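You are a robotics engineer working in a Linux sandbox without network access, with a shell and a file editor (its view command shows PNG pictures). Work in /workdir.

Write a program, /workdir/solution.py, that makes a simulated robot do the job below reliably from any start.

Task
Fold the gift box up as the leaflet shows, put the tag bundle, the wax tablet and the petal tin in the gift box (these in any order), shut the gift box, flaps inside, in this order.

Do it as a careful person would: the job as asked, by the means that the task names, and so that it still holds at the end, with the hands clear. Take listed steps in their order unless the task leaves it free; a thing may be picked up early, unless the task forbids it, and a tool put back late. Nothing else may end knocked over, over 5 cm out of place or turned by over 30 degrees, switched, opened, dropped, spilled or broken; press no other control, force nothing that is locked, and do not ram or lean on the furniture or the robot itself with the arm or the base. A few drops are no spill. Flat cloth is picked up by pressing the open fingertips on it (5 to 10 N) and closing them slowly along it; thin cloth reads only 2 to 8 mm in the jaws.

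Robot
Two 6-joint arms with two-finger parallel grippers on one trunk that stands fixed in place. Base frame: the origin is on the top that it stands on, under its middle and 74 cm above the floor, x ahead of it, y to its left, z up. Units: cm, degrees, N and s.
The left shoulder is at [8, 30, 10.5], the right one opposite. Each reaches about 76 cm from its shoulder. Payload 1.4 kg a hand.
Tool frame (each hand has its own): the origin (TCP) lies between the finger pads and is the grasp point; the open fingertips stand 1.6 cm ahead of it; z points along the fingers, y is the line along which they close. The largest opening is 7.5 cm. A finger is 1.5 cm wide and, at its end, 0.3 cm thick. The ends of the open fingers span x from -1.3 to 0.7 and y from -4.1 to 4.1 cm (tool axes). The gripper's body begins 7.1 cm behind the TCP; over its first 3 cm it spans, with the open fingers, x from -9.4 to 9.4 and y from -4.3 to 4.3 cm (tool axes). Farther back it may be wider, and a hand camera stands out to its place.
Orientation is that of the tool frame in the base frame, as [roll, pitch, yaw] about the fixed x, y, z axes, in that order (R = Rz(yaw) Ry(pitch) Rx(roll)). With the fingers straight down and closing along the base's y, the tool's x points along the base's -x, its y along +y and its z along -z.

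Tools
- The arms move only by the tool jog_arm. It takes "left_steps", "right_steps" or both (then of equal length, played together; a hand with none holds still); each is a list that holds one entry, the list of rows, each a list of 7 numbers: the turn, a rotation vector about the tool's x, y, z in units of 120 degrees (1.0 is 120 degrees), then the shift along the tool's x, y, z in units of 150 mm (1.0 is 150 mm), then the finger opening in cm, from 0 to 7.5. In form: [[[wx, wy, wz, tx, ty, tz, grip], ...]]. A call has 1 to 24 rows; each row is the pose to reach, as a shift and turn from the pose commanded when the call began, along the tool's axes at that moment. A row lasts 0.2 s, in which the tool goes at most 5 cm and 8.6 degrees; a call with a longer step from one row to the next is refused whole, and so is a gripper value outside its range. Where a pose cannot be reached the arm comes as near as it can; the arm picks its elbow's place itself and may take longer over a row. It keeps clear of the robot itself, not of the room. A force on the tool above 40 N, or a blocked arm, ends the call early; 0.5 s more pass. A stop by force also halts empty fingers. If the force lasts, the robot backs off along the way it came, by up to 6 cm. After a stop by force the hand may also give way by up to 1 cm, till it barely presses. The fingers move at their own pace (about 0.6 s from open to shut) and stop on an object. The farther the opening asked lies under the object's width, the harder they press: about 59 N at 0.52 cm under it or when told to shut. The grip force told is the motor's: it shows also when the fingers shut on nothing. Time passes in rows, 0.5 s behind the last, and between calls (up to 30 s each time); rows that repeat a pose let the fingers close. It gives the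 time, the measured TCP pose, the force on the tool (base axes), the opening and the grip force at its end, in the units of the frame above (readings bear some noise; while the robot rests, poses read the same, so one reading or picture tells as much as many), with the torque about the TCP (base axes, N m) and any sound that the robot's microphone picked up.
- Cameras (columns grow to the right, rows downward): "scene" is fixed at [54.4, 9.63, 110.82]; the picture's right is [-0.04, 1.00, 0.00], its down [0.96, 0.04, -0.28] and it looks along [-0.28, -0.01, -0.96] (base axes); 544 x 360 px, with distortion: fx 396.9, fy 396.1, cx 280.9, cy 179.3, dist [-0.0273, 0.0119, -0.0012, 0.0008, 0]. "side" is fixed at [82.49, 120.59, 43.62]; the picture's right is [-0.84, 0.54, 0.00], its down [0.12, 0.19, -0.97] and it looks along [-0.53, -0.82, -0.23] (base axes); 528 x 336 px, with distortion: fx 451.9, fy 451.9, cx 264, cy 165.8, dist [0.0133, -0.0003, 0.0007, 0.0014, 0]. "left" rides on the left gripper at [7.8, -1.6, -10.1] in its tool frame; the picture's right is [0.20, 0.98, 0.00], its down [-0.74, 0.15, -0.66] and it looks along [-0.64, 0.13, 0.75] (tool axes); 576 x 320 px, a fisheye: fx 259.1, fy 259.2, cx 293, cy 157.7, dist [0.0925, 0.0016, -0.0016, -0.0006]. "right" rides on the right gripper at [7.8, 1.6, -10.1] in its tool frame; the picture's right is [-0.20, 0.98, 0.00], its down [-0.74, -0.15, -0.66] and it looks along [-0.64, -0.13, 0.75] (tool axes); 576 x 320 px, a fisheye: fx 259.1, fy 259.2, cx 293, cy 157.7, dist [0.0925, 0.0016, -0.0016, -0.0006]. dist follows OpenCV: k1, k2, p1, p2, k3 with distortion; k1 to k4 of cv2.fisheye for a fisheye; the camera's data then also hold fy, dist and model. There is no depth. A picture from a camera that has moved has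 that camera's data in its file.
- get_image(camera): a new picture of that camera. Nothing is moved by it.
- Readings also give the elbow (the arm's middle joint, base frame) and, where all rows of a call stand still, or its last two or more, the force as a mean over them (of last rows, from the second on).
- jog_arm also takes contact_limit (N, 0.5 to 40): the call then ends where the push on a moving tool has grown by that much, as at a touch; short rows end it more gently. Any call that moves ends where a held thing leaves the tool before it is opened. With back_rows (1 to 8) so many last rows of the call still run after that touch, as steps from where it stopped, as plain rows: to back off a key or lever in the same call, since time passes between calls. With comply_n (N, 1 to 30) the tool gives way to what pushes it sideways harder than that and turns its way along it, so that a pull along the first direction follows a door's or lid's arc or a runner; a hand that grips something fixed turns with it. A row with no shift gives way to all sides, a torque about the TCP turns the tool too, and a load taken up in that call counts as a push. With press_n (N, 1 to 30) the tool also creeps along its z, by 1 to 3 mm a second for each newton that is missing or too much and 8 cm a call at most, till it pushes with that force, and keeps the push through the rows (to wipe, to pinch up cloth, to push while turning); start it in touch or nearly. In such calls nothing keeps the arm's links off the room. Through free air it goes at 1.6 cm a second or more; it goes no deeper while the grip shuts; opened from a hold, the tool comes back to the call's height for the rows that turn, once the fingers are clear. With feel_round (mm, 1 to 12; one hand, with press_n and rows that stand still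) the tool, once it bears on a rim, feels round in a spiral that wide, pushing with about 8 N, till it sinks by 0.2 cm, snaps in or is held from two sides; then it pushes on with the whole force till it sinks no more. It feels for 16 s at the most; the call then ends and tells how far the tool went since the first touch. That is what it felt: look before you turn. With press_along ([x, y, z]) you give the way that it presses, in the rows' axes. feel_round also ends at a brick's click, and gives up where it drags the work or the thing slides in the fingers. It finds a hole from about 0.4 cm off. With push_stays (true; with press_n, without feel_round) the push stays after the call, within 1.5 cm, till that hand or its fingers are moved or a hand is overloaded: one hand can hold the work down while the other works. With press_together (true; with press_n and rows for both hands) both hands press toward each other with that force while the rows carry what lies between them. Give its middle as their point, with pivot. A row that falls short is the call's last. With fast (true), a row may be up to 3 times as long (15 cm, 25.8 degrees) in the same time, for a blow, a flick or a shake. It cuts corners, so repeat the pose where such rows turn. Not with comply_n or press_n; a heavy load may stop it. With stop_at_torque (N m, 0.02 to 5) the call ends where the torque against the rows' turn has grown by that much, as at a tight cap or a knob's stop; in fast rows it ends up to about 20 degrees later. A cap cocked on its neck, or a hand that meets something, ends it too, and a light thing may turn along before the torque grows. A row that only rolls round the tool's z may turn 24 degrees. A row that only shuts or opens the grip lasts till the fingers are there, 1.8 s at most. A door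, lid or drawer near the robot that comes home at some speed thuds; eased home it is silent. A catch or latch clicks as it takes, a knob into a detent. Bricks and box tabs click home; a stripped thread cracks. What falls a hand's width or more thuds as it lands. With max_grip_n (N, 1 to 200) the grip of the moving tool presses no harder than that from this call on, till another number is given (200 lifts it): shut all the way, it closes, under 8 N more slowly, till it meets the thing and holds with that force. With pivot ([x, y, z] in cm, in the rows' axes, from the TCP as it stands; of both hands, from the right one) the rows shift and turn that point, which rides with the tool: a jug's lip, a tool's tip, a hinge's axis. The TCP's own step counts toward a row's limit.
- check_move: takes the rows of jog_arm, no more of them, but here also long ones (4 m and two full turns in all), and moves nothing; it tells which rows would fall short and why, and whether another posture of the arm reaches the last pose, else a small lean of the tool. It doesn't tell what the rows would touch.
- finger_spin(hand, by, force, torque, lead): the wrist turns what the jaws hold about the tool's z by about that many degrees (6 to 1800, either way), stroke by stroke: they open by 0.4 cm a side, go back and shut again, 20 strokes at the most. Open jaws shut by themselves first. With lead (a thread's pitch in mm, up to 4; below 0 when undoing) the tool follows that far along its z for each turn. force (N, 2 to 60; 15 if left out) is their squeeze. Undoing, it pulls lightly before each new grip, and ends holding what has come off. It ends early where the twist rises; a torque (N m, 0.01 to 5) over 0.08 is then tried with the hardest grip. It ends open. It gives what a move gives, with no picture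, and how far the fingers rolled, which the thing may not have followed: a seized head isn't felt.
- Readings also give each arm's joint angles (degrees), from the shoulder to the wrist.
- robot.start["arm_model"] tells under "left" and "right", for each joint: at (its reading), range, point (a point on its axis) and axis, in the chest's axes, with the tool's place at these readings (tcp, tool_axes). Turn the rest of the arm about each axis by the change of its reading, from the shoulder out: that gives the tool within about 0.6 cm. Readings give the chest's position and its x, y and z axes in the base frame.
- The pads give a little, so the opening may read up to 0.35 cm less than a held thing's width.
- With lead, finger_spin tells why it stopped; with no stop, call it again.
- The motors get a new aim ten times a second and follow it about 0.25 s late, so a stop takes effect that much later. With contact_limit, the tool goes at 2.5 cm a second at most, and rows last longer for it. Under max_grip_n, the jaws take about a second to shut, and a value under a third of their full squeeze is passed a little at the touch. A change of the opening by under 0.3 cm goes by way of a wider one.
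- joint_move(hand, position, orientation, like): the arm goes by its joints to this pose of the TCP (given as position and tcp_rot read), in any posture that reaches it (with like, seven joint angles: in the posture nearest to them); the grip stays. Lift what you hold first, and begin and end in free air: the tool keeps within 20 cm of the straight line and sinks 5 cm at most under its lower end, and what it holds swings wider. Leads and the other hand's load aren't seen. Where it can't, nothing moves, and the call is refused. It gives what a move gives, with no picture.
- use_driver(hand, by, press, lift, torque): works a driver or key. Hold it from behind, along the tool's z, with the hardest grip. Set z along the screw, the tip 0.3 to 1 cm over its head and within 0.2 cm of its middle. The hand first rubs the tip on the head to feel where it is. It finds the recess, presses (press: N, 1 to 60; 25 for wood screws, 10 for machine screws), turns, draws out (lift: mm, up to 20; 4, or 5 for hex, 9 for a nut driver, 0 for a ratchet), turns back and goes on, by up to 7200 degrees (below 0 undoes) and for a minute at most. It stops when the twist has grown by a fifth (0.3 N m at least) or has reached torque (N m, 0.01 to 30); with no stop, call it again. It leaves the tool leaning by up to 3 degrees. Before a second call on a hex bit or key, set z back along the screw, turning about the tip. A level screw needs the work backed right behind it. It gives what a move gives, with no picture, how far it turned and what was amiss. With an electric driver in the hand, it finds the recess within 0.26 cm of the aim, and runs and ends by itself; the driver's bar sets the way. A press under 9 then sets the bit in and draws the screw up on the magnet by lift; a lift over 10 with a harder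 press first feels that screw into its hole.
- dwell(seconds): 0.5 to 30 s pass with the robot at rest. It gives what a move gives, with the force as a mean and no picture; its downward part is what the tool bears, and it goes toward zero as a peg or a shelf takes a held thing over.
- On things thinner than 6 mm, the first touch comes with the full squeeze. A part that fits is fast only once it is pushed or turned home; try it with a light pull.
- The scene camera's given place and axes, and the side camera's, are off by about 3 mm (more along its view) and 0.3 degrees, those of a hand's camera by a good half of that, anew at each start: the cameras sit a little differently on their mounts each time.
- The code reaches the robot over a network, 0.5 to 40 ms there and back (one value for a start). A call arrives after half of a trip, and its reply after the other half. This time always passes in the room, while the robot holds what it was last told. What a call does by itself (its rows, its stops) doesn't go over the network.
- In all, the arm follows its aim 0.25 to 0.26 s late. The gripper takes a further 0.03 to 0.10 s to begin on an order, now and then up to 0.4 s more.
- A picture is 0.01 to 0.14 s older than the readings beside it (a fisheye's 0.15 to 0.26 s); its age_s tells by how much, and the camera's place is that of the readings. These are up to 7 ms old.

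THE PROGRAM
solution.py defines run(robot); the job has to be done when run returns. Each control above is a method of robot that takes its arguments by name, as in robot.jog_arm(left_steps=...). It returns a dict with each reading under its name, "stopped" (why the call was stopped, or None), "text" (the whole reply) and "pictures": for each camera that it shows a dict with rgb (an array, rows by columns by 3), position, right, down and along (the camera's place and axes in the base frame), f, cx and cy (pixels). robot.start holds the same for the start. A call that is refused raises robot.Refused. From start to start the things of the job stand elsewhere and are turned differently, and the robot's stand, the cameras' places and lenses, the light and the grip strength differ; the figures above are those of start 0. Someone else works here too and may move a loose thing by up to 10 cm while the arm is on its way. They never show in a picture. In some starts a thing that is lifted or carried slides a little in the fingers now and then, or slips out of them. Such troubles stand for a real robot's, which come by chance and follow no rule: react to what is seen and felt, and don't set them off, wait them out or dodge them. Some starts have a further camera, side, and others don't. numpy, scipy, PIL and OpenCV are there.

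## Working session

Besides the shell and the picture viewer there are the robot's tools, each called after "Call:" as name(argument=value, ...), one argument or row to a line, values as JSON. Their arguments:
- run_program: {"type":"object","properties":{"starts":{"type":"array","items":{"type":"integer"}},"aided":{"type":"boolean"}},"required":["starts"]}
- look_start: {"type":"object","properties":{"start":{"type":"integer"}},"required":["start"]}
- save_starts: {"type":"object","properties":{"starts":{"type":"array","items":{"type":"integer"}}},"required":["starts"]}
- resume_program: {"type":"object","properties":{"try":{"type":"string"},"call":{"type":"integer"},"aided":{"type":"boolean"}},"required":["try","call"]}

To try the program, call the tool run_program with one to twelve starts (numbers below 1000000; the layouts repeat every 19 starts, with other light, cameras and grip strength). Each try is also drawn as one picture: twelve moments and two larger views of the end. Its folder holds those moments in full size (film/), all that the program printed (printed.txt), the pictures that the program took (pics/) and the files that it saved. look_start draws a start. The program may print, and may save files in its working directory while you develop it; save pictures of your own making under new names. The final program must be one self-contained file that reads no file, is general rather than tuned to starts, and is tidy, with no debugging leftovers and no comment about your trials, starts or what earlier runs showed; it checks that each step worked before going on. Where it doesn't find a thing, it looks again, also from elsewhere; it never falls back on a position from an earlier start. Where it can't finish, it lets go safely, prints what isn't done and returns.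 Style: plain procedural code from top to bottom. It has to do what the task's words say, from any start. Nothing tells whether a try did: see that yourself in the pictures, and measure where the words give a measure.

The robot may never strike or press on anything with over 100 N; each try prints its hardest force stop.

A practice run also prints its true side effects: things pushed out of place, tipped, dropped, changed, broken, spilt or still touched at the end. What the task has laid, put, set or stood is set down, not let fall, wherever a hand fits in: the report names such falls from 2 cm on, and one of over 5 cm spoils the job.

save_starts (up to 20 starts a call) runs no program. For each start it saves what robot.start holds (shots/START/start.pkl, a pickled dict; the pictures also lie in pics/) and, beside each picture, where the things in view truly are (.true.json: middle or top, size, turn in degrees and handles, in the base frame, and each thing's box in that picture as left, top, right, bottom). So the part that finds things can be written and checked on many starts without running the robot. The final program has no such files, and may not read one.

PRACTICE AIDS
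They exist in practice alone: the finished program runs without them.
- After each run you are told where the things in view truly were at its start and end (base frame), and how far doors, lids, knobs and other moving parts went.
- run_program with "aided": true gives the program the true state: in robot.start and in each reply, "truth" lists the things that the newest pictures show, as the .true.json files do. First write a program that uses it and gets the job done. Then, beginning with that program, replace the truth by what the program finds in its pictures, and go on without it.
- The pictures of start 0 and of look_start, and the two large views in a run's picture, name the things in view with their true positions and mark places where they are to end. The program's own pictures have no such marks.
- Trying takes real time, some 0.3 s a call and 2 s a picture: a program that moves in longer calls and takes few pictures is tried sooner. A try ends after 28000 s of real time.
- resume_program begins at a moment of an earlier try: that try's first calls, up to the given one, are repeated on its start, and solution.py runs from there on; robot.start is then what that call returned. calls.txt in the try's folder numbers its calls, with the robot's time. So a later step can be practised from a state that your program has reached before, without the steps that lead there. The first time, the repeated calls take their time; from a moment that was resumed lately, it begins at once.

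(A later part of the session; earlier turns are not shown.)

```bash
cd /workdir; cat src/g_job.py
```

```text
# ---------------------------------------------------------------- steps
# A step has the ways to make it, notes what it is expected to bring about, and tells whether it is made.

SLOTS = {"tag bundle": (-0.2, 5.0, 0), "wax tablet": (-0.2, -5.5, 0), "petal tin": (-0.2, -0.5, 90)}


def folding(label, result, least, ways, *arguments, handy=2.8):
    """A fold is made once the angles named in its expected result add up to `least`."""
    return {"label": label, "ways": lambda: ways(*arguments), "loose": list(result), "handy": handy,
            "expect": lambda: WORLD.update(folds={**WORLD["folds"], **result}),
            "made": lambda: sum(WORLD["folds"][name] for name in result) >= least}


def shifting(goal):
    ways = ways_to_carry if is_tray() else ways_to_drag
    return {"label": "move the box within reach", "ways": lambda: ways(goal), "expect": lambda: move_box(goal), "loose": ["box"],
            "made": lambda: is_near(WORLD["box"], {"pose": goal}), "handy": 3.0}


def putting(name, label, goals, made, means):
    def expect():
        WORLD["things"] = {**WORLD["things"], **{name: goal for _, goal in goals()[:1]}}

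    return {"label": label, "ways": lambda: (way for ways in means for way in ways(name, goals())), "expect": expect, "loose": [name],
            "made": made, "handy": 3.0}


def packing(name):
    def is_packed():
        x, y, _ = apply(inverse(WORLD["box"]) @ WORLD["things"][name], filling(name)[:, :3]).T
        return -5.5 < x.min() and x.max() < 4.5 and np.abs(y).max() < 8

    slot = shifted(CARD * UP) @ on_table(*SLOTS[name])
    return putting(name, "put the %s in" % name, lambda: [(0, WORLD["box"] @ slot)] if stands_safely() else [], is_packed, [ways_to_put])


def parking(name, ground):
    return putting(name, "move the %s aside" % name, lambda: free_spots(name, ground, 5),
                   lambda: is_inside(name) or cdist(ground, footprint(name)).min() > 2.4, [ways_to_put, ways_to_slide])


def fetching(name):
    return putting(name, "slide the %s into the open" % name, lambda: free_spots(name, swept_ground(WORLD["box"]), cramp(WORLD["things"][name]) - 2),
                   lambda: True, [ways_to_slide])


TRAY = [folding("raise a side", {("side", s): 83}, 68, ways_to_raise_side, s) for s in (1, -1)] \
    + [folding("turn an ear in", {(ear, s): 81}, 62, ways_to_turn_ear, (ear, s)) for s in (1, -1) for ear in ("front ear", "back ear")] \
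    + [folding("raise the front wall", {"front": 52, "top": 1}, 38, ways_to_raise_front),
       folding("crease the front wall's top", {"top": 47, "inner": 6}, 36, ways_to_crease_top),
       dict(folding("lock the inner wall", {"front": 89, "top": 78, "inner": 101}, 0, ways_to_roll_wall),
            made=lambda: is_tray() and WORLD["clicks"] > 1)]
BACK = [folding("raise the back wall", {"back": 48, "lid": 0}, 30, ways_to_raise_back)]
LID = [folding("turn a wing in", {("wing", s): 84}, 74, ways_to_turn_wing, s) for s in (1, -1)] \
    + [folding("turn the flap in", {"flap": 70}, 48, ways_to_turn_flap)]
SHUT = [folding("shut the lid", {"back": 87, "lid": 93}, 174, ways_to_shut, handy=1.5)]


def set_bounds():
    """The room behind, right and left that is known to be free: what the robot and the things take up, and sides where the floor is seen."""
    balls = np.vstack([arm_balls(hand, ARM[hand]["home"], WIDE) + [0, 0, 0, 1.5] for hand in HANDS]
                      + [[*ARM[hand]["points"][0], 9] for hand in HANDS] + [[*T[:3, 3], 13.5] for T in WORLD["things"].values()] + [[0, 0, 0, 7]])
    ahead, aside, _ = apply(inverse(WORLD["table"]), balls[:, :3]).T
    WORLD["bounds"] = ((ahead - balls[:, 3]).min(), (aside - balls[:, 3]).min() - 50 * WORLD["open"][-1],
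                       (aside + balls[:, 3]).max() + 50 * WORLD["open"][1])


def footprint(name, spot=None):
    return apply(WORLD["things"][name] if spot is None else spot, filling(name)[:, :3])[:, :2]


def cramp(spot):
    """How many cm nearer to the mast or an arm's foot a spot is than a hand would like."""
    return max(0, 17 - np.linalg.norm(spot[:2, 3] + [2, 0]), *(21 - np.linalg.norm(spot[:2, 3] - ARM[hand]["points"][0][:2]) for hand in HANDS))


def free_spots(name, ground, most):
    """The best few spots for a thing, with their costs: surely on the table, clear of that ground and of the other things, and cramped so much at most."""
    start, spots = WORLD["things"][name], []
    known = apply(inverse(WORLD["table"]), [0 * UP, *(T[:3, 3] for T in WORLD["things"].values()), *(ARM[hand]["points"][0] for hand in HANDS)])
    taken = np.vstack([ground] + [footprint(other) for other in THINGS if other != name])
    for way, azimuth in itertools.product((3.5, 6, 9, 13, 18, 25, 35, 50), range(0, 360, 15)):
        spot = shifted(way * heading(azimuth)) @ start
        (ahead, aside, _), clearance = apply(inverse(WORLD["table"]), spot[:3, 3]), cdist(taken, footprint(name, spot)).min()
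        if known[:, 0].min() < ahead < -5.5 and known[:, 1].min() - 2.5 < aside < known[:, 1].max() + 2.5 and clearance > 3.5 and cramp(spot) <= most:
            spots.append((way / 40 + cramp(spot) / 6 + 4 / min(clearance, 12) - 0.4, spot))
    spots.sort(key=lambda spot: spot[0])
    return [spot for k, spot in enumerate(spots) if all(np.linalg.norm(spot[1] - other) > 2 for _, other in spots[:k])][:8]


def stands_at_edge():
    """Poses of the blank with its front over the table's edge, the handiest first."""
    middle = apply(inverse(WORLD["table"]), [18, 0, 0])[1]
    return [WORLD["table"] @ shifted([-2, middle + aside, 0]) for aside in (0, 1.5, -1.5, 4, -4, 7, -7, 11, -11)]


def stands_on_table():
    """Poses of the tray on the table that it can be taken to without touching the mast, the handiest first."""
    points = np.vstack(list(box_points(np.eye(4), WORLD["folds"]).values()))
    wide = 1 if WORLD["open"][1] or not WORLD["open"][-1] else -1
    handy = [(23, -9, -90), (22, -11, -103), (21, -8, -90), (23, -4, -82), (22, -3, -120), (22, -5, -65), (19, -9, -105), (22, 4, -60)]
    others = list(itertools.product((20, 25), (-7, 0, 7), (0, -40, -85, -120)))
    for s, (x, y, yaw) in [(s, stand) for stands in (handy, others) for s in (wide, -wide) for stand in stands]:
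        box = on_table(x, y * s, yaw * s)
        beyond = apply(inverse(WORLD["table"]) @ box, GRIDS["floor"])[:, 0].max()
        if beyond < 2 and min(gap(carried(T, np.c_[points, 0 * points[:, 0]]), MAST) for T in on_the_way(box, 6)[1:]) > 0.5:
            yield box


def plan(step):
    return cheapest(choose(options) for options in step["ways"]())


def swept_ground(goal):
    """The points of the table that the box passes low over on its way to a goal."""
    points = np.vstack(list(box_points(np.eye(4), WORLD["folds"]).values()))
    return np.vstack([apply(box, points[points[:, 2] < 4])[:, :2] for box in on_the_way(goal, 8)])


def clearing(goal):
    """The steps that move aside what lies in the box's way to a goal."""
    return [step for step in (parking(name, swept_ground(goal)) for name in THINGS) if not step["made"]()]


def rehearse(given, steps):
    """The costs of as many of the steps as could be made in a row, once the given ones are made."""
    real, costs = {key: WORLD[key] for key in ("box", "folds", "things")}, []
    for step in given:
        step["expect"]()
    for step in steps:
        cost = plan(step)[0]
        if cost >= IMPOSSIBLE:
            break
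        costs.append(cost / step["handy"])
        step["expect"]()
    WORLD.update(real)
    return costs


def stand_cost(goal, steps):
    """What the steps would cost with the box standing there: more for things that must give way, and for steps that can't be made."""
    moves = clearing(goal) + [shifting(goal)]
    costs = rehearse(moves, steps)
    ahead = rehearse([], moves) if costs else []
    if costs: print("   rehearse", goal[:2, 3], "%.0f" % yaw_of(goal), np.round(ahead, 1), np.round(costs, 1))  # DEV
    return 2.2 * max(costs + ahead) + 0.8 * len(moves[1:]) + 3 * (1 - len(costs) / len(steps)) ** 0.5 if len(ahead) == len(moves) else np.inf


def relocate(stands, steps):
    """Take the box to the stand that suits the steps best, if there is one."""
    cost, goal = cheapest((stand_cost(box, steps), box) for box in itertools.chain([WORLD["box"]], stands()))
    if cost < np.inf and goal is not WORLD["box"]:
        make(clearing(goal))
        attempt(shifting(goal))


# ---------------------------------------------------------------- carrying steps out

def retire():
    """Both hands go to where they wait, the higher one first."""
    done = [reach(hand, rest_stop(hand), np.inf) for hand in sorted(HANDS, key=lambda hand: -aimed(hand)[2, 3])]
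    for hand in HANDS:
        ARM[hand]["slack"] = np.zeros(6)
    return all(done)


def views(hand, count):
    """Stops with ample room from which a hand's camera sees the box, in postures as unlike each other as can be."""
    chance, shape = np.random.default_rng(0), box_shape()
    target = apply(WORLD["box"], [-3, 0, shape[0].maxes[2]])
    R, distances = Rotation.from_quat(chance.normal(size=(9000, 4))).as_matrix(), chance.uniform(20, 38, 9000)
    sights = np.outer(distances, [-0.35, 0, 0.94]) + ARM[hand]["mount"][:3, 3]
    tools = pose(R, target + chance.normal(0, [3, 3, 0], (9000, 3)) - np.einsum("nij,nj->ni", R, sights))
    qs = joints_for(hand, tools)
    good = (room(hand, qs) > 12) & (np.abs(qs[:, 0]) < 80) & (tools[:, 2, 3] > target[2] + 9) & (tools[:, 2, 2] < -0.5)
    options = [(distance / 100, [stop(T, WIDE, shape=shape)]) for distance, T in zip(distances[good], tools[good])]
    stops = [path[0] for cost, path in shortlist(hand, options, 16 * count) if cost < 1.5]
    postures, chosen = np.array([joints_for(hand, point["pose"]) * [1, 1, 1, 1, 1, 0.6] for point in stops]), [0] * bool(stops)
    while len(chosen) < min(count, len(stops)):
        chosen.append(cdist(postures, postures[chosen]).min(1).argmax())
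    return [stops[k] for k in sorted(chosen, key=lambda k: postures[k, 5])]


def tour(hand, stops, camera):
    """A camera's pictures with the hand at each of the stops that it can get to."""
    retire()
    return [look(camera) for point in stops if shortlist(hand, [(0, [dict(point, shape=box_shape())])], 1) and reach(hand, point)]


def look_round(count):
    """Pictures by each hand from so many sides of the box, and of the scene with each arm swung aside and with both at rest."""
    pictures = [picture for hand in HANDS for picture in tour(hand, views(hand, count), hand)]
    pictures += [picture for hand in HANDS for picture in tour(hand, [rest_stop(hand, 70)], "scene")]
    retire()
    return pictures + [look("scene")]


def look_aside():
    """Pictures by each hand of the table beyond its arm, which hides it from the scene's camera."""
    return [picture for hand in HANDS for picture in tour(hand, [rest_stop(hand, 12, (-35, 32, -5, 33, 98))], hand)]


def examine(pictures, loose, before):
    """Take stock from these pictures and the scene's; failing that, look again from elsewhere."""
    return observe(pictures + [look("scene")], loose, before) or observe(look_round(2), loose, before) \
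        or observe(look_aside() + look_round(1), loose, before)


def back_out(hand, thing):
    """Stop pushing, set down a thing that is held, let go and draw the fingers back."""
    T, width = aimed(hand), WORLD["readings"][hand + "_width"]
    grip = min(WIDE, width + 1.5 * (width > ARM[hand]["grip"] + 0.04))
    if thing and width > ARM[hand]["grip"] + 0.4:
        T = shifted((1.3 - T[2, 3]) * UP) @ T
    follow({hand: [stop(T, ARM[hand]["grip"], step=0.6)]}, rest=1)
    T = aimed(hand)
    follow({hand: [stop(T, grip)]}, rest=2)
    for way in (-5 * T[:3, 2], 5 * UP, -3 * T[:3, 2], 3 * UP):
        if follow({hand: [stop(shifted(way) @ T, grip, step=1.0), stop(shifted(1.5 * way + 2 * UP) @ T, WIDE, step=1.0)]}):
            break


def shut_lid(paths):
    """Plough the lid over, tuck its flap in till it is seen to be behind the front wall, and only then press the lid home."""
    behind, ahead = paths

    def run_rows(rows):
        return work({behind: lid_path(paths[behind][0]["stance"], rows), ahead: front_path(paths[ahead][0]["stance"], rows)})

    going = work({hand: path[:4 + len(PLOUGHING)] for hand, path in paths.items()})
    for _ in range(3):
        if going and run_rows(TUCKING):
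            WORLD["folds"] = {**WORLD["folds"], "back": 90, "lid": 88, "flap": 88}
            observe([look(ahead), look(behind), look("scene")], ["lid", "flap"], WORLD["folds"])
            if WORLD["folds"]["lid"] > 80 and WORLD["folds"]["flap"] > 75:
                return run_rows(PRESSING)
        going = going and run_rows(LIFTING)
    return False


def perform(paths):
    """Run the working hand's path, while the other waits, holds the box down, or runs its own in step."""
    worker, helper = paths
    if len(paths[helper]) == len(paths[worker]):
        return shut_lid(paths) if "stance" in paths[worker][0] else work(paths)
    if len(paths[helper]) == 1:
        return work({worker: paths[worker]}, max_grip_n=25 if "thing" in paths[worker][0] else 200)
    return follow({helper: paths[helper]}) and work({worker: paths[worker]}, max_grip_n=200) and follow({helper: paths[helper][-2::-1]})


def approach(step, limit):
    """Bring the hands to a step and look again from there, till its plan begins where they are. Gives that plan, if one costs less than the limit."""
    seen = False
    for _ in range(5):
        cost, paths = plan(step)
        if _ != 1: show(step["label"], cost, paths)  # DEV
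        if cost >= limit:
            break
        if seen and all(is_near(aimed(hand), path[0]) for hand, path in paths.items()):
            return paths
        seen = retire() and all(reach(hand, paths[hand][0]) for hand in reversed(paths))
        pictures = [look(hand) for hand in paths if len(paths[hand]) > 1]
        seen = examine(pictures, [name for name in step["loose"] if name in THINGS], WORLD["folds"]) and seen
        for picture in pictures:
            ARM[picture["camera"]]["slack"] = picture["slack"]
    retire()
    return None


def attempt(step, limit=IMPOSSIBLE):
    """Run a step and look at what came of it. False if there is no way to do it, or its outcome isn't made out."""
    paths = approach(step, limit)
    if not paths:
        return False
    before, busy = WORLD["folds"], [hand for hand in paths if len(paths[hand]) > 1]
    WORLD["clicks"] *= is_tray()
    if not perform(paths):
        print("   FAILED")  # DEV
        for hand in busy:
            back_out(hand, paths[hand][0].get("thing"))
    pictures = [look(hand) for hand in busy]
    retire()
    step["expect"]()
    seen = examine(pictures, step["loose"], before)
    tell("after " + step["label"], full=True)  # DEV
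    for hand in busy:
        ARM[hand]["failed"] = [] if step["made"]() else [*ARM[hand]["failed"], inverse(WORLD["box"]) @ paths[hand][0]["pose"]]
    if not seen:
        raise Unfinished("could not see what came of trying to " + step["label"])
    return True


def get_at(steps, stands, limit):
    """Attempt the first of the steps. Where that would cost more than the limit, its thing is first slid into the open, or the box moved."""
    names = [name for name in THINGS if name in steps[0]["loose"]]
    for more in range(3):
        fetches = [fetching(name) for name in names if more or cramp(WORLD["things"][name]) > 3.5]
        if attempt(steps[0], limit + more) or any(map(attempt, fetches)) and attempt(steps[0], limit + more):
            return True
        relocate(stands, fetches * (more == 1) + steps)
    return attempt(steps[0])


def make(steps, stands=list):
    """Make the steps in their order, each till it is seen to be made."""
    tries = [0] * len(steps)
    while due := [k for k, step in enumerate(steps) if not step["made"]()]:
        step, tries[due[0]] = steps[due[0]], tries[due[0]] + 1
        if tries[due[0]] > 4 or not get_at([steps[k] for k in due], stands, step["handy"] if tries[due[0]] == 1 else IMPOSSIBLE):
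            raise Unfinished("could not " + step["label"])


# ---------------------------------------------------------------- the job

def calibrate():
    """Look at the flat blank from all round, to learn where the hands truly are. Gives the pictures once they all agree."""
    for _ in range(3):
        pictures = look_round(6)
        search_box(pictures[-1:], range(-180, 180, 15))
        fit_calibration(pictures)
        print("cal", len(pictures), np.array([outline_share([picture]) for picture in pictures]), ARM["left"]["errors"][:9], ARM["right"]["errors"][:9])  # DEV
        cameras = [picture["camera"] for picture in pictures]
        if min(map(cameras.count, HANDS)) > 2 and all(outline_share([picture]) > 0.5 for picture in pictures):
            return pictures
        for hand in HANDS:
            set_errors(hand, np.zeros(15))
    raise Unfinished("could not make out the flat gift box")


def survey(robot):
    """Find the blank, the table's edge and the things."""
    WORLD.update(robot=robot, readings=dict(robot.start), slip=np.zeros(6), box=np.eye(4), folds=dict.fromkeys(FOLDS, 0.0), things={}, clicks=0)
    for hand in HANDS:
        set_up_arm(hand, robot.start)
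    scene = develop(robot.start["pictures"]["scene"], "scene")
    search_box([scene], range(-180, 180, 15))
    WORLD["table"], WORLD["open"] = find_table(scene)
    set_bounds()
    pictures = calibrate()
    for name in THINGS:
        if not (find_thing(pictures[::-1], name, 65) or find_thing(look_aside() + look_round(1), name, 65)):
            raise Unfinished("could not find the " + name)
    checked(pictures, list(THINGS), dict(WORLD), WORLD["folds"], True)  # DEV
    set_bounds()


def run(robot):
    try:
        survey(robot)
        make(TRAY, stands_at_edge)
        make(BACK, stands_on_table)
        make(LID, stands_on_table)
        pack = [packing(name) for name in sorted(SLOTS, key=lambda name: (SLOTS[name][2], cramp(WORLD["things"][name])))]
        make(pack, stands_on_table)
        make(pack + LID + SHUT, stands_on_table)
        print("Done: the gift box is folded, packed and shut.")
    except (Unfinished, robot.Refused) as reason:
        print("Not done: %s." % reason)
```

```bash
cd /workdir; cat src/f_fold.py
```

```text
# ---------------------------------------------------------------- ways to fold
# Each of the ways_to_... yields alternatives: for the working hand and then the other, a list of (cost, path) options.

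FRONT_WALL = ["inner", "top", "front", ("front ear", 1), ("front ear", -1)]


def at_box(R, place, grip=0.0, push=(0, 0, 0), step=2.0, point=TIP, **more):
    """A stop given in the box's frame."""
    return stop(WORLD["box"] @ placed(R, place, point), grip, WORLD["box"][:3, :3] @ push, step, **more)


def beside(point, shift, grip=None, **more):
    """A stop without push, shifted along the box's axes from another."""
    T = shifted(WORLD["box"][:3, :3] @ shift) @ point["pose"]
    return stop(T, point["grip"] if grip is None else grip, **more)


def nearest_first(place):
    """The hands in the order of their distance from a place."""
    return sorted(HANDS, key=lambda hand: np.linalg.norm((place - ARM[hand]["points"][0])[:2]))


def across(s, lean, pitch=0.0):
    """The fingers down and closing along the box's x, the camera toward side s, leaning to that side and pitched forward."""
    return turn([0, 1, 0], pitch) @ facing(heading(-90 * s, 90 - lean), heading(90 * s))


def leanings(hand, place, dips=(75, 62, 50)):
    """Orientations in the box's frame round the one that comes naturally to a hand at that place."""
    away = np.asarray(place, float)[:2] - apply(inverse(WORLD["box"]), ARM[hand]["points"][0])[:2]
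    azimuth = np.degrees(np.arctan2(away[1], away[0]))
    return [facing(heading(azimuth + swerve, dip), heading(azimuth + swerve, dip + 90)) @ turn(UP, roll)
            for dip in dips for swerve in (-80, -40, 0, 40, 80) for roll in (-110, -80, -45, 0, 45, 80, 110)]


def rest_stop(hand, swung=0, posture=(-15, 0, -5, 0, 0)):
    """Where a hand waits, raised and swung inward by so many degrees."""
    return stop(true_pose(hand, ARM[hand]["home"] + [swung, *posture]), ARM[hand]["grip"])


def resting(hand):
    return [(0, [rest_stop(hand)]), (0.4, [rest_stop(hand, -20)])]


def overhang(place):
    """How far a place on the box lies beyond the table's edge."""
    return apply(inverse(WORLD["table"]) @ WORLD["box"], [*place, 0])[0]


def stands_safely():
    return max(map(overhang, PANELS["floor"][3])) < 3.5


def holding(hand, places, folds):
    """Options for pressing the card on the table with the shut fingertips while the box goes through folds."""
    flat = ["floor", "back", "lid"] if WORLD["folds"]["back"] < 10 else ["floor"]
    now, later = box_shape(touched=flat), swept(folds, flat)
    for place in places:
        if overhang(place) < -0.8:
            for R in leanings(hand, place):
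                yield 0.0, [at_box(R, [*place, 7], shape=now), at_box(R, [*place, CARD + 0.1], step=1.0, shape=now),
                            at_box(R, [*place, CARD], push=-22 * UP, shape=later)]


def stages(*folds):
    """The box's folds in small steps through the given changes."""
    marks = list(itertools.accumulate(folds, lambda done, more: {**done, **more}, initial=WORLD["folds"]))[1:]
    steps = marks[:1]
    for a, b in zip(marks, marks[1:]):
        count = 1 + int(sum(abs(b[name] - a[name]) for name in b) / 21)
        steps += [{name: a[name] * (1 - t) + b[name] * t for name in b} for t in np.linspace(0, 1, count + 1)[1:]]
    return steps


def on_the_way(goal, count):
    """Poses of the box from where it stands to a goal."""
    return [WORLD["box"] @ nudge(between(WORLD["box"], goal) * t) for t in np.linspace(0, 1, count + 1)]


def ways_to_drag(goal):
    """Both hands press on the flat blank and slide it; they go a little farther, since the fingertips creep on it."""
    options = {hand: [] for hand in HANDS}
    shape = box_shape(touched=[name for name, T in panel_poses(WORLD["folds"]).items() if T[2, 2] > 0.98])
    for hand, (x, y) in itertools.product(HANDS, ((-1, 7.5), (-4.5, 7.5), (-2, 3.5), (-15, 7.5))):
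        place = [x, y * SIDE[hand], CARD]
        tips = [apply(box, place) for box in on_the_way(goal, 3)]
        tips[-1] += 0.08 * (tips[-1] - tips[0])
        push = 3.5 * unit(tips[-1] - tips[0]) - 11 * UP
        for R in leanings(hand, place, (80, 65)):
            poses = [placed(WORLD["box"][:3, :3] @ R, tip, TIP) for tip in tips]
            path = [stop(poses[0], 0, step=1.0, shape=shape), stop(poses[0], 0, push * UP, rest=0)] + [stop(T, 0, push, 0.7) for T in poses[1:]]
            path += [stop(poses[-1], 0, push, insist=2), stop(poses[-1], 0, push, insist=2), stop(poses[-1], 0, push * UP), stop(poses[-1], 0)]
            options[hand].append(((7.5 - y - x) / 12, [beside(path[0], 5 * UP), *path, beside(path[-1], 5 * UP)]))
    yield options


def ways_to_raise_side(s):
    """A fingertip goes under the side where it overhangs the table, and bends it up and well over."""
    folds = stages({}, {("side", s): 140})
    arc = [(FLANK + 3.2 * heading(angle)[0], CARD / 2 + 3.2 * heading(angle)[1], inward, down, 0.5) for angle, inward, down in
           ((0, 0, -1), (30, 1, -2), (60, 2, -1.5), (90, 3, 0), (115, 3, 1.5), (135, 3, 4), (142, 5, 7), (110, 0, 0), (80, 0, 0))]
    way = [(15, 6, 0, 0, 2), (15, -2.8, 0, 0, 1.5), (12.3, -2.8, 0, 0, 1), *arc, (11.5, 3.3, 0, 0, 1), (11.5, 7, 0, 0, 2)]
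    for hand in (NEAR[s], NEAR[-s]) if overhang((3.0, 14 * s)) > 0 else ():
        options = []
        for swerve, dip in itertools.product((-40, -20, 0, 20, 40), (35, 45, 52)):
            R = facing(heading((swerve - 90) * s, dip), heading(180))
            path = [at_box(R, [4.4 + min(z, 0) * R[0, 2] / R[2, 2], y * s, z], 0, [0, -inward * s, -down], step) for y, z, inward, down, step in way]
            for point in path[3:8]:
                point.update(insist=4)
            path[9].update(rest=1, wait=30)
            options.append((abs(swerve) / 40 + abs(dip - 45) / 25, path))
        yield {hand: options, OTHER[hand]: holding(OTHER[hand], [(-1, -4 * s), (-4, -4 * s)], folds)}


def twisting(name, marks, grips, seconds):
    """Options for gripping a panel and carrying it through the folds of `marks`, holding the last but one for some seconds.
    A grip is a cost, a place on the flat blank and the fingers' heading there."""
    folds, peak = stages(*marks), len(stages(*marks[:-1])) - 1
    poses = [WORLD["box"] @ panel_poses(each)[name] for each in folds]
    shapes = [box_shape(each, [name]) for each in folds]
    options, back, card = [], shifted([0, 0, -4.5]), (0.08, 0.6)
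    for (cost, place, azimuth), flip in itertools.product(grips, (90, -90)):
        grip = placed(facing(heading(azimuth), heading(azimuth + flip)), [*place, CARD / 2], TIP)
        held = [stop(T @ grip, 0.0, step=1.0, shape=shape) for T, shape in zip(poses, shapes)]
        before = [dict(held[0], pose=held[0]["pose"] @ back, grip=4.0), dict(held[0], grip=4.0, rest=1)]
        after = [dict(held[-1], grip=2.0, rest=1), dict(held[-1], pose=held[-1]["pose"] @ back, grip=2.0)]
        held[0].update(rest=2, width=card)
        held[peak].update(rest=2, width=card, wait=seconds)
        held[-1].update(rest=0)
        options.append((cost, before + held + after))
    return options


def ways_to_turn_ear(name):
    """A hand grips the ear from above and turns it well past square."""
    s, end = name[1], 1 if name[0] == "front ear" else -1
    for first, hand in itertools.product((0, 22), (NEAR[s], NEAR[-s])):
        marks = [{name: max(first, WORLD["folds"][name])}, {name: 140}, {name: 82}]
        grips = [((first + abs(slant)) / 100, (end * x, 11.2 * s), slant - 90 * s) for x in (8.5, 9.1) for slant in range(-45, 46, 15)]
        places = [(x, y * SIDE[hand]) for x, y in ((0, -5.5), (-3, -5.5), (-9, -5.5), (-15, -5.5), (-19, 0))]
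        yield {hand: twisting(name, marks, grips, 15), OTHER[hand]: holding(OTHER[hand], places, stages(*marks))}


def ways_to_raise_front():
    """A finger slips under the overhanging front from the side and swings it upright."""
    folds = stages({}, {"front": 92})
    for hand in nearest_first(WORLD["box"][:3, 3]) if overhang((FRONT, 0)) > 0 else ():
        s, options, knuckle = SIDE[hand], [], np.array([0, 0, -1.6])
        for swerve, dip in itertools.product((0, 15, -15, 30), (30, 40)):
            R = facing(heading((swerve - 90) * s, dip), heading(180))
            path = []
            for angle, y, force in ((-5, 13.5, 0), (-5, 8.75, 0), (0, 8.75, 0), (15, 8.75, 1), (30, 8.75, 2), (45, 8.75, 2), (60, 8.75, 2),
                                    (75, 8.75, 2), (86, 8.75, 2), (94, 8.75, 2), (60, 8.75, 0), (30, 8.75, 0), (30, 13.5, 0)):
                T = panel_poses({"front": angle})["front"]
                under = apply(T, [13.3, y * s, -np.interp(angle, [0, 45, 90], [1.7, 1.4, 0.6])])
                path.append(at_box(R, under, 0, force * T[:3, 2], 0.8 if path else 2, knuckle, **({"insist": 5} if force else {})))
            path[9].update(wait=10)
            above = at_box(R, [13.3, 13.5 * s, 8], point=knuckle)
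            options.append((abs(swerve) / 60, [above, *path, above]))
        yield {hand: options, OTHER[hand]: holding(OTHER[hand], [(0.3, -4 * s), (-0.7, -4 * s)], folds)}


def ways_to_crease_top():
    """A hand grips the inner wall from above and tips it over. It pushes inward and down, so that the lower of the two creases gives."""
    for total, front in ((85, 68), (80, 65), (75, 60)):
        marks = [{"front": 86, "top": 2, "inner": 2}, {"front": 92, "top": 40, "inner": 10},
                 {"front": front, "top": total - 10, "inner": 10}, {"front": 58, "top": total / 2, "inner": 3}]
        folds, count = stages(*marks), len(stages(*marks[:-1]))
        out = apply(panel_poses(WORLD["folds"])["inner"], [15.5, 0, 0])[0] - apply(panel_poses(folds[0])["inner"], [12.6, 0, 0])[0] - 1.3
        for hand in HANDS:
            s, options = SIDE[hand], []
            grips = [(abs(slant) / 100 + (85 - total) / 20, (12.6, y * s), 180 + slant * s) for slant in (-15, 0, 15, 30, 45) for y in (2, 5)]
            for cost, path in twisting("inner", marks, grips, 20):
                for point, fold in zip(path[2:], folds[:count]):
                    push = [np.interp(fold["front"], [75, 88], [0.5, 6]), 0, np.interp(fold["top"], [2, 30], [2, 6])]
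                    point.update(push=-WORLD["box"][:3, :3] @ push, insist=2)
                entry = [beside(point, [out, 0, 0], 6.0, step=1.0, shape=point["shape"]) for point in path[:2]]
                options.append((cost, [*entry, dict(path[1], grip=2.0, push=-3 * WORLD["box"][:3, 0]), *path[2:]]))
            yield {hand: options, OTHER[hand]: holding(OTHER[hand], [(-3, -4 * s), (-1, -4 * s), (-2, -6 * s)], folds)}


def ways_to_roll_wall():
    """One fingertip draws the inner wall over and down; the jaws then pinch both walls, and slide down them to push the tabs home."""
    folds = stages({}, {"front": 90, "top": 70}, {"top": 90, "inner": 90})
    shape = box_shape(touched=FRONT_WALL)
    top, inner = WORLD["folds"]["top"], WORLD["folds"]["inner"]
    spots = [apply(panel_poses({"front": front, "top": top + more, "inner": inner})["inner"], [13.8, 0, 0])[::2]
             for front, more in ((WORLD["folds"]["front"], 0), (62, 3), (80, 8), (90, 20))]
    way = [(spots[0][0] + 1.2, 10, 5, 0, 0), (*spots[0] + [1.2, 0.2], 5, 0, 0), (*spots[1], 5, 1, 0), (*spots[2], 5, 2, 0), (*spots[3], 5, 3, 2),
           (2.6, min(4.9, spots[3][1]), 5, 2, 6)]
    if top + inner > 100:
        x, _, z = apply(panel_poses(WORLD["folds"])["front"], [9.6, 0, 0])
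        way = [(x - 4.8, 10, WIDE, 0, 0), (x - 4.8, max(z, 1), WIDE, 0, 0), (1.5, 2.8, 7, 2, 0), (-0.4, 3.4, 7, 4, 0), (0.2, 3.9, 6.4, 4, 0)]
    way += [(2.7, 3.8, 4.6, 0, 8), (3.0, 2.8, 3.7, 0, 9), (3.6, 1.9, 3.0, 0, 9), (4.2, 1.4, 2.3, 0, 6), (4.7, 1.1, 1.7, 0, 3)]
    pinch = [(5.9, 1.2, 0.2, 0), (5.5, 1.2, 0.2, 0), (6.3, 1.2, 0.2, 0), (5.9, 1.2, 0.87, 0), (5.9, 0.7, 0.87, 12),
             (6.1, 0.5, 0.87, 18), (5.9, 0.6, 0.87, 0)]
    again = [(4.7, 1.1, 3.6, 0), (5.6, 1.1, 1.8, 0)] + pinch
    for hand in nearest_first(WORLD["box"][:3, 3]):
        s, options = SIDE[hand], []
        for lean, y in itertools.product((0, 12, 24, 36), (0, 2)):
            R = across(s, lean)
            path = [at_box(R, [x, y * s, z], grip, [-back, 0, -down], 0.8, TIP - R[0] * grip / 2, shape=shape) for x, z, grip, back, down in way]
            for point in path[3:]:
                point.update(insist=6)
            path += [at_box(R, [x, y * s, z], grip, -down * UP, rest=1, width=(0.6, 2.2)) for x, z, grip, down in pinch]
            path += 2 * [at_box(R, [x, y * s, z], grip, -down * UP, rest=1, unless=2) for x, z, grip, down in again]
            path += [at_box(R, [5.9, y * s, 1.3], 3.0, rest=1, shape=shape), at_box(R, [5.9, y * s, 9], 3.0)]
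            options.append((lean / 100 + y / 10, path))
        yield {hand: options, OTHER[hand]: holding(OTHER[hand], [(-3, -2 * s), (-3, -5 * s), (-1.5, -5 * s)], folds)}


def handling(motions):
    """Options for gripping the double front wall and taking the tray through a motion: a cost, and poses with a downward push."""
    shape = box_shape(touched=FRONT_WALL)
    for (cost, motion), s, lean, y in itertools.product(motions, (1, -1), (0, 15, 30, 45), (0, 4)):
        grip = placed(across(s, lean), [5.9, y * s, 2.3], TIP)
        held = [stop(box @ grip, 0.3, -down * UP, 1.2) for box, down in motion]
        for point in (held[0], held[-1]):
            point.update(rest=2, width=(0.6, 1.5))
        before = [beside(held[0], 6 * UP, 3.0, shape=shape), beside(held[0], 0 * UP, 2.2, step=1.0, rest=1, shape=shape)]
        yield cost + lean / 100 + y / 10, before + held + [beside(held[-1], 0 * UP, 2.8, rest=2), beside(held[-1], 6 * UP, 2.8, step=1.2)]


def ways_to_carry(goal):
    boxes = on_the_way(goal, 4)
    motion = [(box, 0) for box in [boxes[0], *(shifted(0.4 * UP) @ box for box in boxes), goal]]
    for hand in nearest_first(apply(goal, [FRONT, 0, 0])):
        yield {hand: handling([(0, motion)]), OTHER[hand]: resting(OTHER[hand])}


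def ways_to_raise_back():
    """The tray is tipped over on its back wall, which the table holds flat."""
    motions = []
    for top, ahead in itertools.product((90, 80, 70), (0, 3, 6)):
        angles = top * np.array([0, 0.15, 0.35, 0.55, 0.8, 1, 0.8, 0.55, 0.35, 0.15, 0])
        motion = [(WORLD["box"] @ shifted([ahead * angle / 90, 0, 0]) @ about([-FRONT, 0, CARD / 2], [0, -1, 0], angle), down)
                  for angle, down in zip(angles, (0, 6, 10, 10, 10, 10, 3, 0, 0, 0, 0))]
        motions.append(((90 - top) / 12 + ahead / 10, motion))
    for hand in HANDS:
        options = list(handling(motions))
        for _, path in options:
            path[7].update(rest=1, wait=30)
        yield {hand: options, OTHER[hand]: resting(OTHER[hand])}


def floor_places(y):
    return [(3, y), (0.5, y), (-2.5, y)]


def ways_to_turn_wing(s):
    """A hand grips the wing from the flap's end and turns it as far as it goes."""
    name = ("wing", s)
    for hand in nearest_first(apply(WORLD["box"], [-18, 10 * s, 0])):
        options = []
        for first in (20, 32):
            marks = [{name: max(first, WORLD["folds"][name])}, {name: 143}, {name: 88}]
            options += twisting(name, marks, [(first / 100, (-18, 10.9 * s), -slant * s) for slant in (8, 15, 21, 26)], 30)
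        yield {hand: options, OTHER[hand]: holding(OTHER[hand], floor_places(-3 * s), stages(*marks))}


def ways_to_turn_flap():
    """A hand grips the flap by its edge and turns it over while it lowers the lid."""
    back, lid = WORLD["folds"]["back"], WORLD["folds"]["lid"]
    for share, hand in itertools.product((0.75, 0.5, 0.25), nearest_first(apply(WORLD["box"], [-18, 0, 0]))):
        marks = [{"flap": max(20, WORLD["folds"]["flap"])}, {"flap": 126, "back": back * share, "lid": lid * share},
                 {"flap": 72, "back": back * 0.9, "lid": lid}]
        grips = [(abs(slant) / 100 + abs(y) / 20 + 1.5 - 2 * share, (-23.2, y), slant) for slant in range(-45, 46, 15) for y in (-4, 0, 4)]
        yield {hand: twisting("flap", marks, grips, 8), OTHER[hand]: holding(OTHER[hand], floor_places(3) + floor_places(-3), stages(*marks))}


# Shutting, row by row. The hand on the lid: the back wall's and the lid's angle, its opening, its push ahead and down.
# The hand in front: its place ahead and up, its push back and down. Last, what is done at that stop.
PLOUGHING = [(50, 0, 0, 0.5, 0, 6.6, 2.7, 0.5, 0, {"rest": 0}),
             (65, 1, 0, 1, 1, 6.6, 2.7, 1, 0, {"insist": 2}),
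             (78, 2, 0.8, 2, 1.5, 6.6, 2.7, 1.5, 0, {"insist": 2}),
             (90, 4, 1.6, 3, 2, 6.6, 2.7, 2.5, 0, {"insist": 3}),
             (90, 14, 2.4, 4.5, 2.5, 6.6, 2.7, 4, 0, {"insist": 4}),
             (90, 28, 3.2, 4.5, 3.5, 6.6, 2.7, 4, 0, {"insist": 5}),
             (90, 45, 4.2, 4.5, 4, 6.6, 2.7, 4, 0, {"insist": 5}),
             (90, 55, 5.5, 4.5, 4, 6.6, 2.7, 4, 0, {"insist": 5}),
             (90, 60, 6.8, 4, 4, 6.6, 2.7, 4, 0, {"insist": 5}),
             (90, 60, 6.8, 0.5, 4, 6.6, 2.7, 0, 0, {}),
             (90, 60, 6.6, 0.5, 4, 9, 3.5, 0, 0, {}),
             (90, 60, 6.6, 0.5, 4, 9, 9, 0, 0, {"insist": 3})]
TUCKING = [(90, 60, 6.6, 0.5, 4, 8.5, 6.3, 0, 0, {"insist": 3}),
           (90, 60, 6.6, 0.5, 4, 6.6, 6.3, 0, 0, {"insist": 3}),
           (90, 60, 6.6, 1.5, 4, 5.4, 6.2, 3, 0, {"insist": 3}),
           (90, 62, 6.6, 3, 5, 4.4, 5.8, 5, 0, {"insist": 3}),
           (90, 68, 6.6, 3, 7, 4.5, 4.8, 5, 1, {"insist": 3}),
           (90, 76, 6.6, 3, 12, 4.6, 4.7, 5, 1, {"insist": 3}),
           (90, 84, 6.6, 3, 17, 4.8, 4.7, 4, 1, {"insist": 3}),
           (90, 88, 6.6, 3, 19, 5.0, 4.8, 3, 0, {"insist": 3}),
           (90, 88, 6.6, 3, 7, 5.0, 4.8, 3, 0, {}),
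           (90, 88, 6.6, 0.5, 6, 7.5, 5.5, 0, 0, {}),
           (90, 88, 6.6, 0.5, 5, 9, 9, 0, 0, {"rest": 2})]
LIFTING = [(90, 56, 6.6, 0.5, 0, 9, 9, 0, 0, {"rest": 2})]
PRESSING = [(90, 92, 6.6, 0.5, 12, 9, 9, 0, 0, {"rest": 1, "wait": 30}),
            (90, 92, 6.6, 0, 0, 9, 9, 0, 0, {}),
            (84, 75, 7.5, 0, 0, 9, 9, 0, 0, {})]


def on_lid(stance, back, lid, along, off, grip=0.0, push=(0, 0, 0), **more):
    R = across(*stance, -np.interp(back + lid, [45, 80, 150, 180], [52, 33, 33, 13]))
    spot = apply(panel_poses({"back": back, "lid": lid})["lid"], [-10.55 - along, 0, -off])
    return at_box(R, spot, grip, push, 0.8, TIP + [0, np.sign(R[0, 1]) * (grip / 2 + 0.15), 0], stance=stance, **more)


def lid_path(stance, rows, bent=0.0):
    """One fingertip ploughs the lid over till the other stands behind the back wall.
    A lid that is soft from being bent is pushed near its crease, so that the back wall rises first."""
    return [on_lid(stance, back, max(lid, min(60, bent + lid / 4)), np.interp(lid, [28, 60], [np.interp(bent, [8, 30], [6, 1.5]), 6]), 0,
                   grip, [ahead, 0, -down], **more) for back, lid, grip, ahead, down, *_, more in rows]


def in_front(stance, x, z, back=0.0, down=0.0):
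    return at_box(across(*stance, 22), [x, 0, z], 0, [-back, 0, -down], 1.0, stance=stance)


def front_path(stance, rows):
    return [in_front(stance, *row[5:9]) for row in rows]


def ways_to_shut():
    """One hand brings the lid over, while the other backs the front wall, tucks the flap in and presses the lid home."""
    back, lid = WORLD["folds"]["back"], WORLD["folds"]["lid"]
    rows = [(max(back, first), *row) for first, *row in PLOUGHING] + TUCKING + PRESSING
    behind, ahead = [], []
    for stance in itertools.product((1, -1), (0, 15, 30)):
        path = [on_lid(stance, back, lid, along, off) for along, off in ((13, 3.5), (12, 3.5), (11, 3.3), (8, 1.5))] + lid_path(stance, rows, lid)
        path[0].update(shape=box_shape())
        behind.append((stance[1] / 40, path))
        ahead.append((stance[1] / 40, [in_front(stance, x, z) for x, z in ((9, 8), (8, 2.7), (6.6, 2.7), (6.6, 2.7))] + front_path(stance, rows)))
    for hand in nearest_first(apply(WORLD["box"], [-18, 0, 0])) if stands_safely() else ():
        yield {hand: behind, OTHER[hand]: ahead}


def ways_to_put(name, goals):
    """A hand grips a thing across its width, carries it round its own base, no higher than it must, and sets it down at one of the goals."""
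    start, (length, width, _), shape = WORLD["things"][name], THINGS[name], box_shape(touched=["floor"])
    for hand in nearest_first(start[:3, 3]):
        base, options = complex(*ARM[hand]["points"][0][:2]), []

        def polar(T):
            away = complex(*T[:2, 3]) - base
            return np.array([abs(away), np.angle(away, deg=True), (yaw_of(T) - np.angle(away, deg=True)) % 360])

        for (cost, goal), flip, end, lean in itertools.product(goals, range(0, 360, 180 if length > width else 45), (0, 180), (0, 15, -12, 30, -24, 45)):
            first, last = start @ on_table(0, 0, flip), goal @ on_table(0, 0, end)
            way = [on_table(base.real, base.imag, swung) @ on_table(radius, 0, rolled) for radius, swung, rolled in np.linspace(polar(first), polar(last), 9)]
            above = [shifted(np.interp(shape[0].query(T[:3, 3] + HEIGHT * UP)[0], [9, 13], [5.3, 2.6]) * UP) @ T for T in way]
            R = facing(heading(180, 90 - lean), heading(0))
            grip = placed(R, [0, 0, 0.4 + 0.6 * abs(R[2, 2]) + 0.8 * abs(R[2, 0])], [-0.25, 0, 1.0])
            tight, gripped = width - 1.2, {"rest": 2, "width": (width - 0.6, width + 0.4)}
            path = [stop(shifted(6 * UP) @ first @ grip, WIDE, thing=name), stop(first @ grip, min(WIDE, width + 2.5), step=1.0, rest=1),
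                    dict(stop(first @ grip, tight, **gripped), rest=7), *(stop(T @ grip, tight, load=T) for T in above),
                    stop(shifted(0.8 * UP) @ last @ grip, tight, step=1.0), stop(last @ grip, tight, -2 * UP, 0.4, **gripped),
                    stop(last @ grip, width + 0.5, rest=2), stop(shifted(7 * UP) @ last @ grip, width + 0.5, step=1.0)]
            path[-5].update(gripped)
            options.append((cost + abs(lean) / 50 + np.abs(polar(first) - polar(last))[2] / 600, [dict(point, shape=shape) for point in path]))
        yield {hand: options, OTHER[hand]: resting(OTHER[hand])}


def ways_to_slide(name, goals):
    """The shut fingertips press lightly on a thing and draw it along the table to one of the goals."""
    start, shape = WORLD["things"][name], box_shape()
    for hand in nearest_first(start[:3, 3]):
        options = []
        for (cost, goal), R in itertools.product(goals, leanings(hand, apply(inverse(WORLD["box"]), start[:3, 3]), (115, 100, 80, 60))):
            way = unit((goal - start)[:3, 3])
            touch = placed(WORLD["box"][:3, :3] @ R, apply(start, THINGS[name][2] * UP) - 0.5 * way, TIP)
            drawn = [stop(T @ inverse(start) @ touch, 0, 2.5 * way - 7 * UP, 0.7, load=T) for T in np.linspace(start, goal, 4)[1:]]
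            path = [stop(touch, 0, step=1.0), stop(touch, 0, -7 * UP, rest=0), *drawn, dict(drawn[-1], push=-7 * UP, rest=1), stop(drawn[-1]["pose"], 0)]
            options.append((cost, [dict(point, shape=shape) for point in [beside(path[0], 5 * UP, thing=name), *path, beside(path[-1], 5 * UP)]]))
        yield {hand: options, OTHER[hand]: resting(OTHER[hand])}
```

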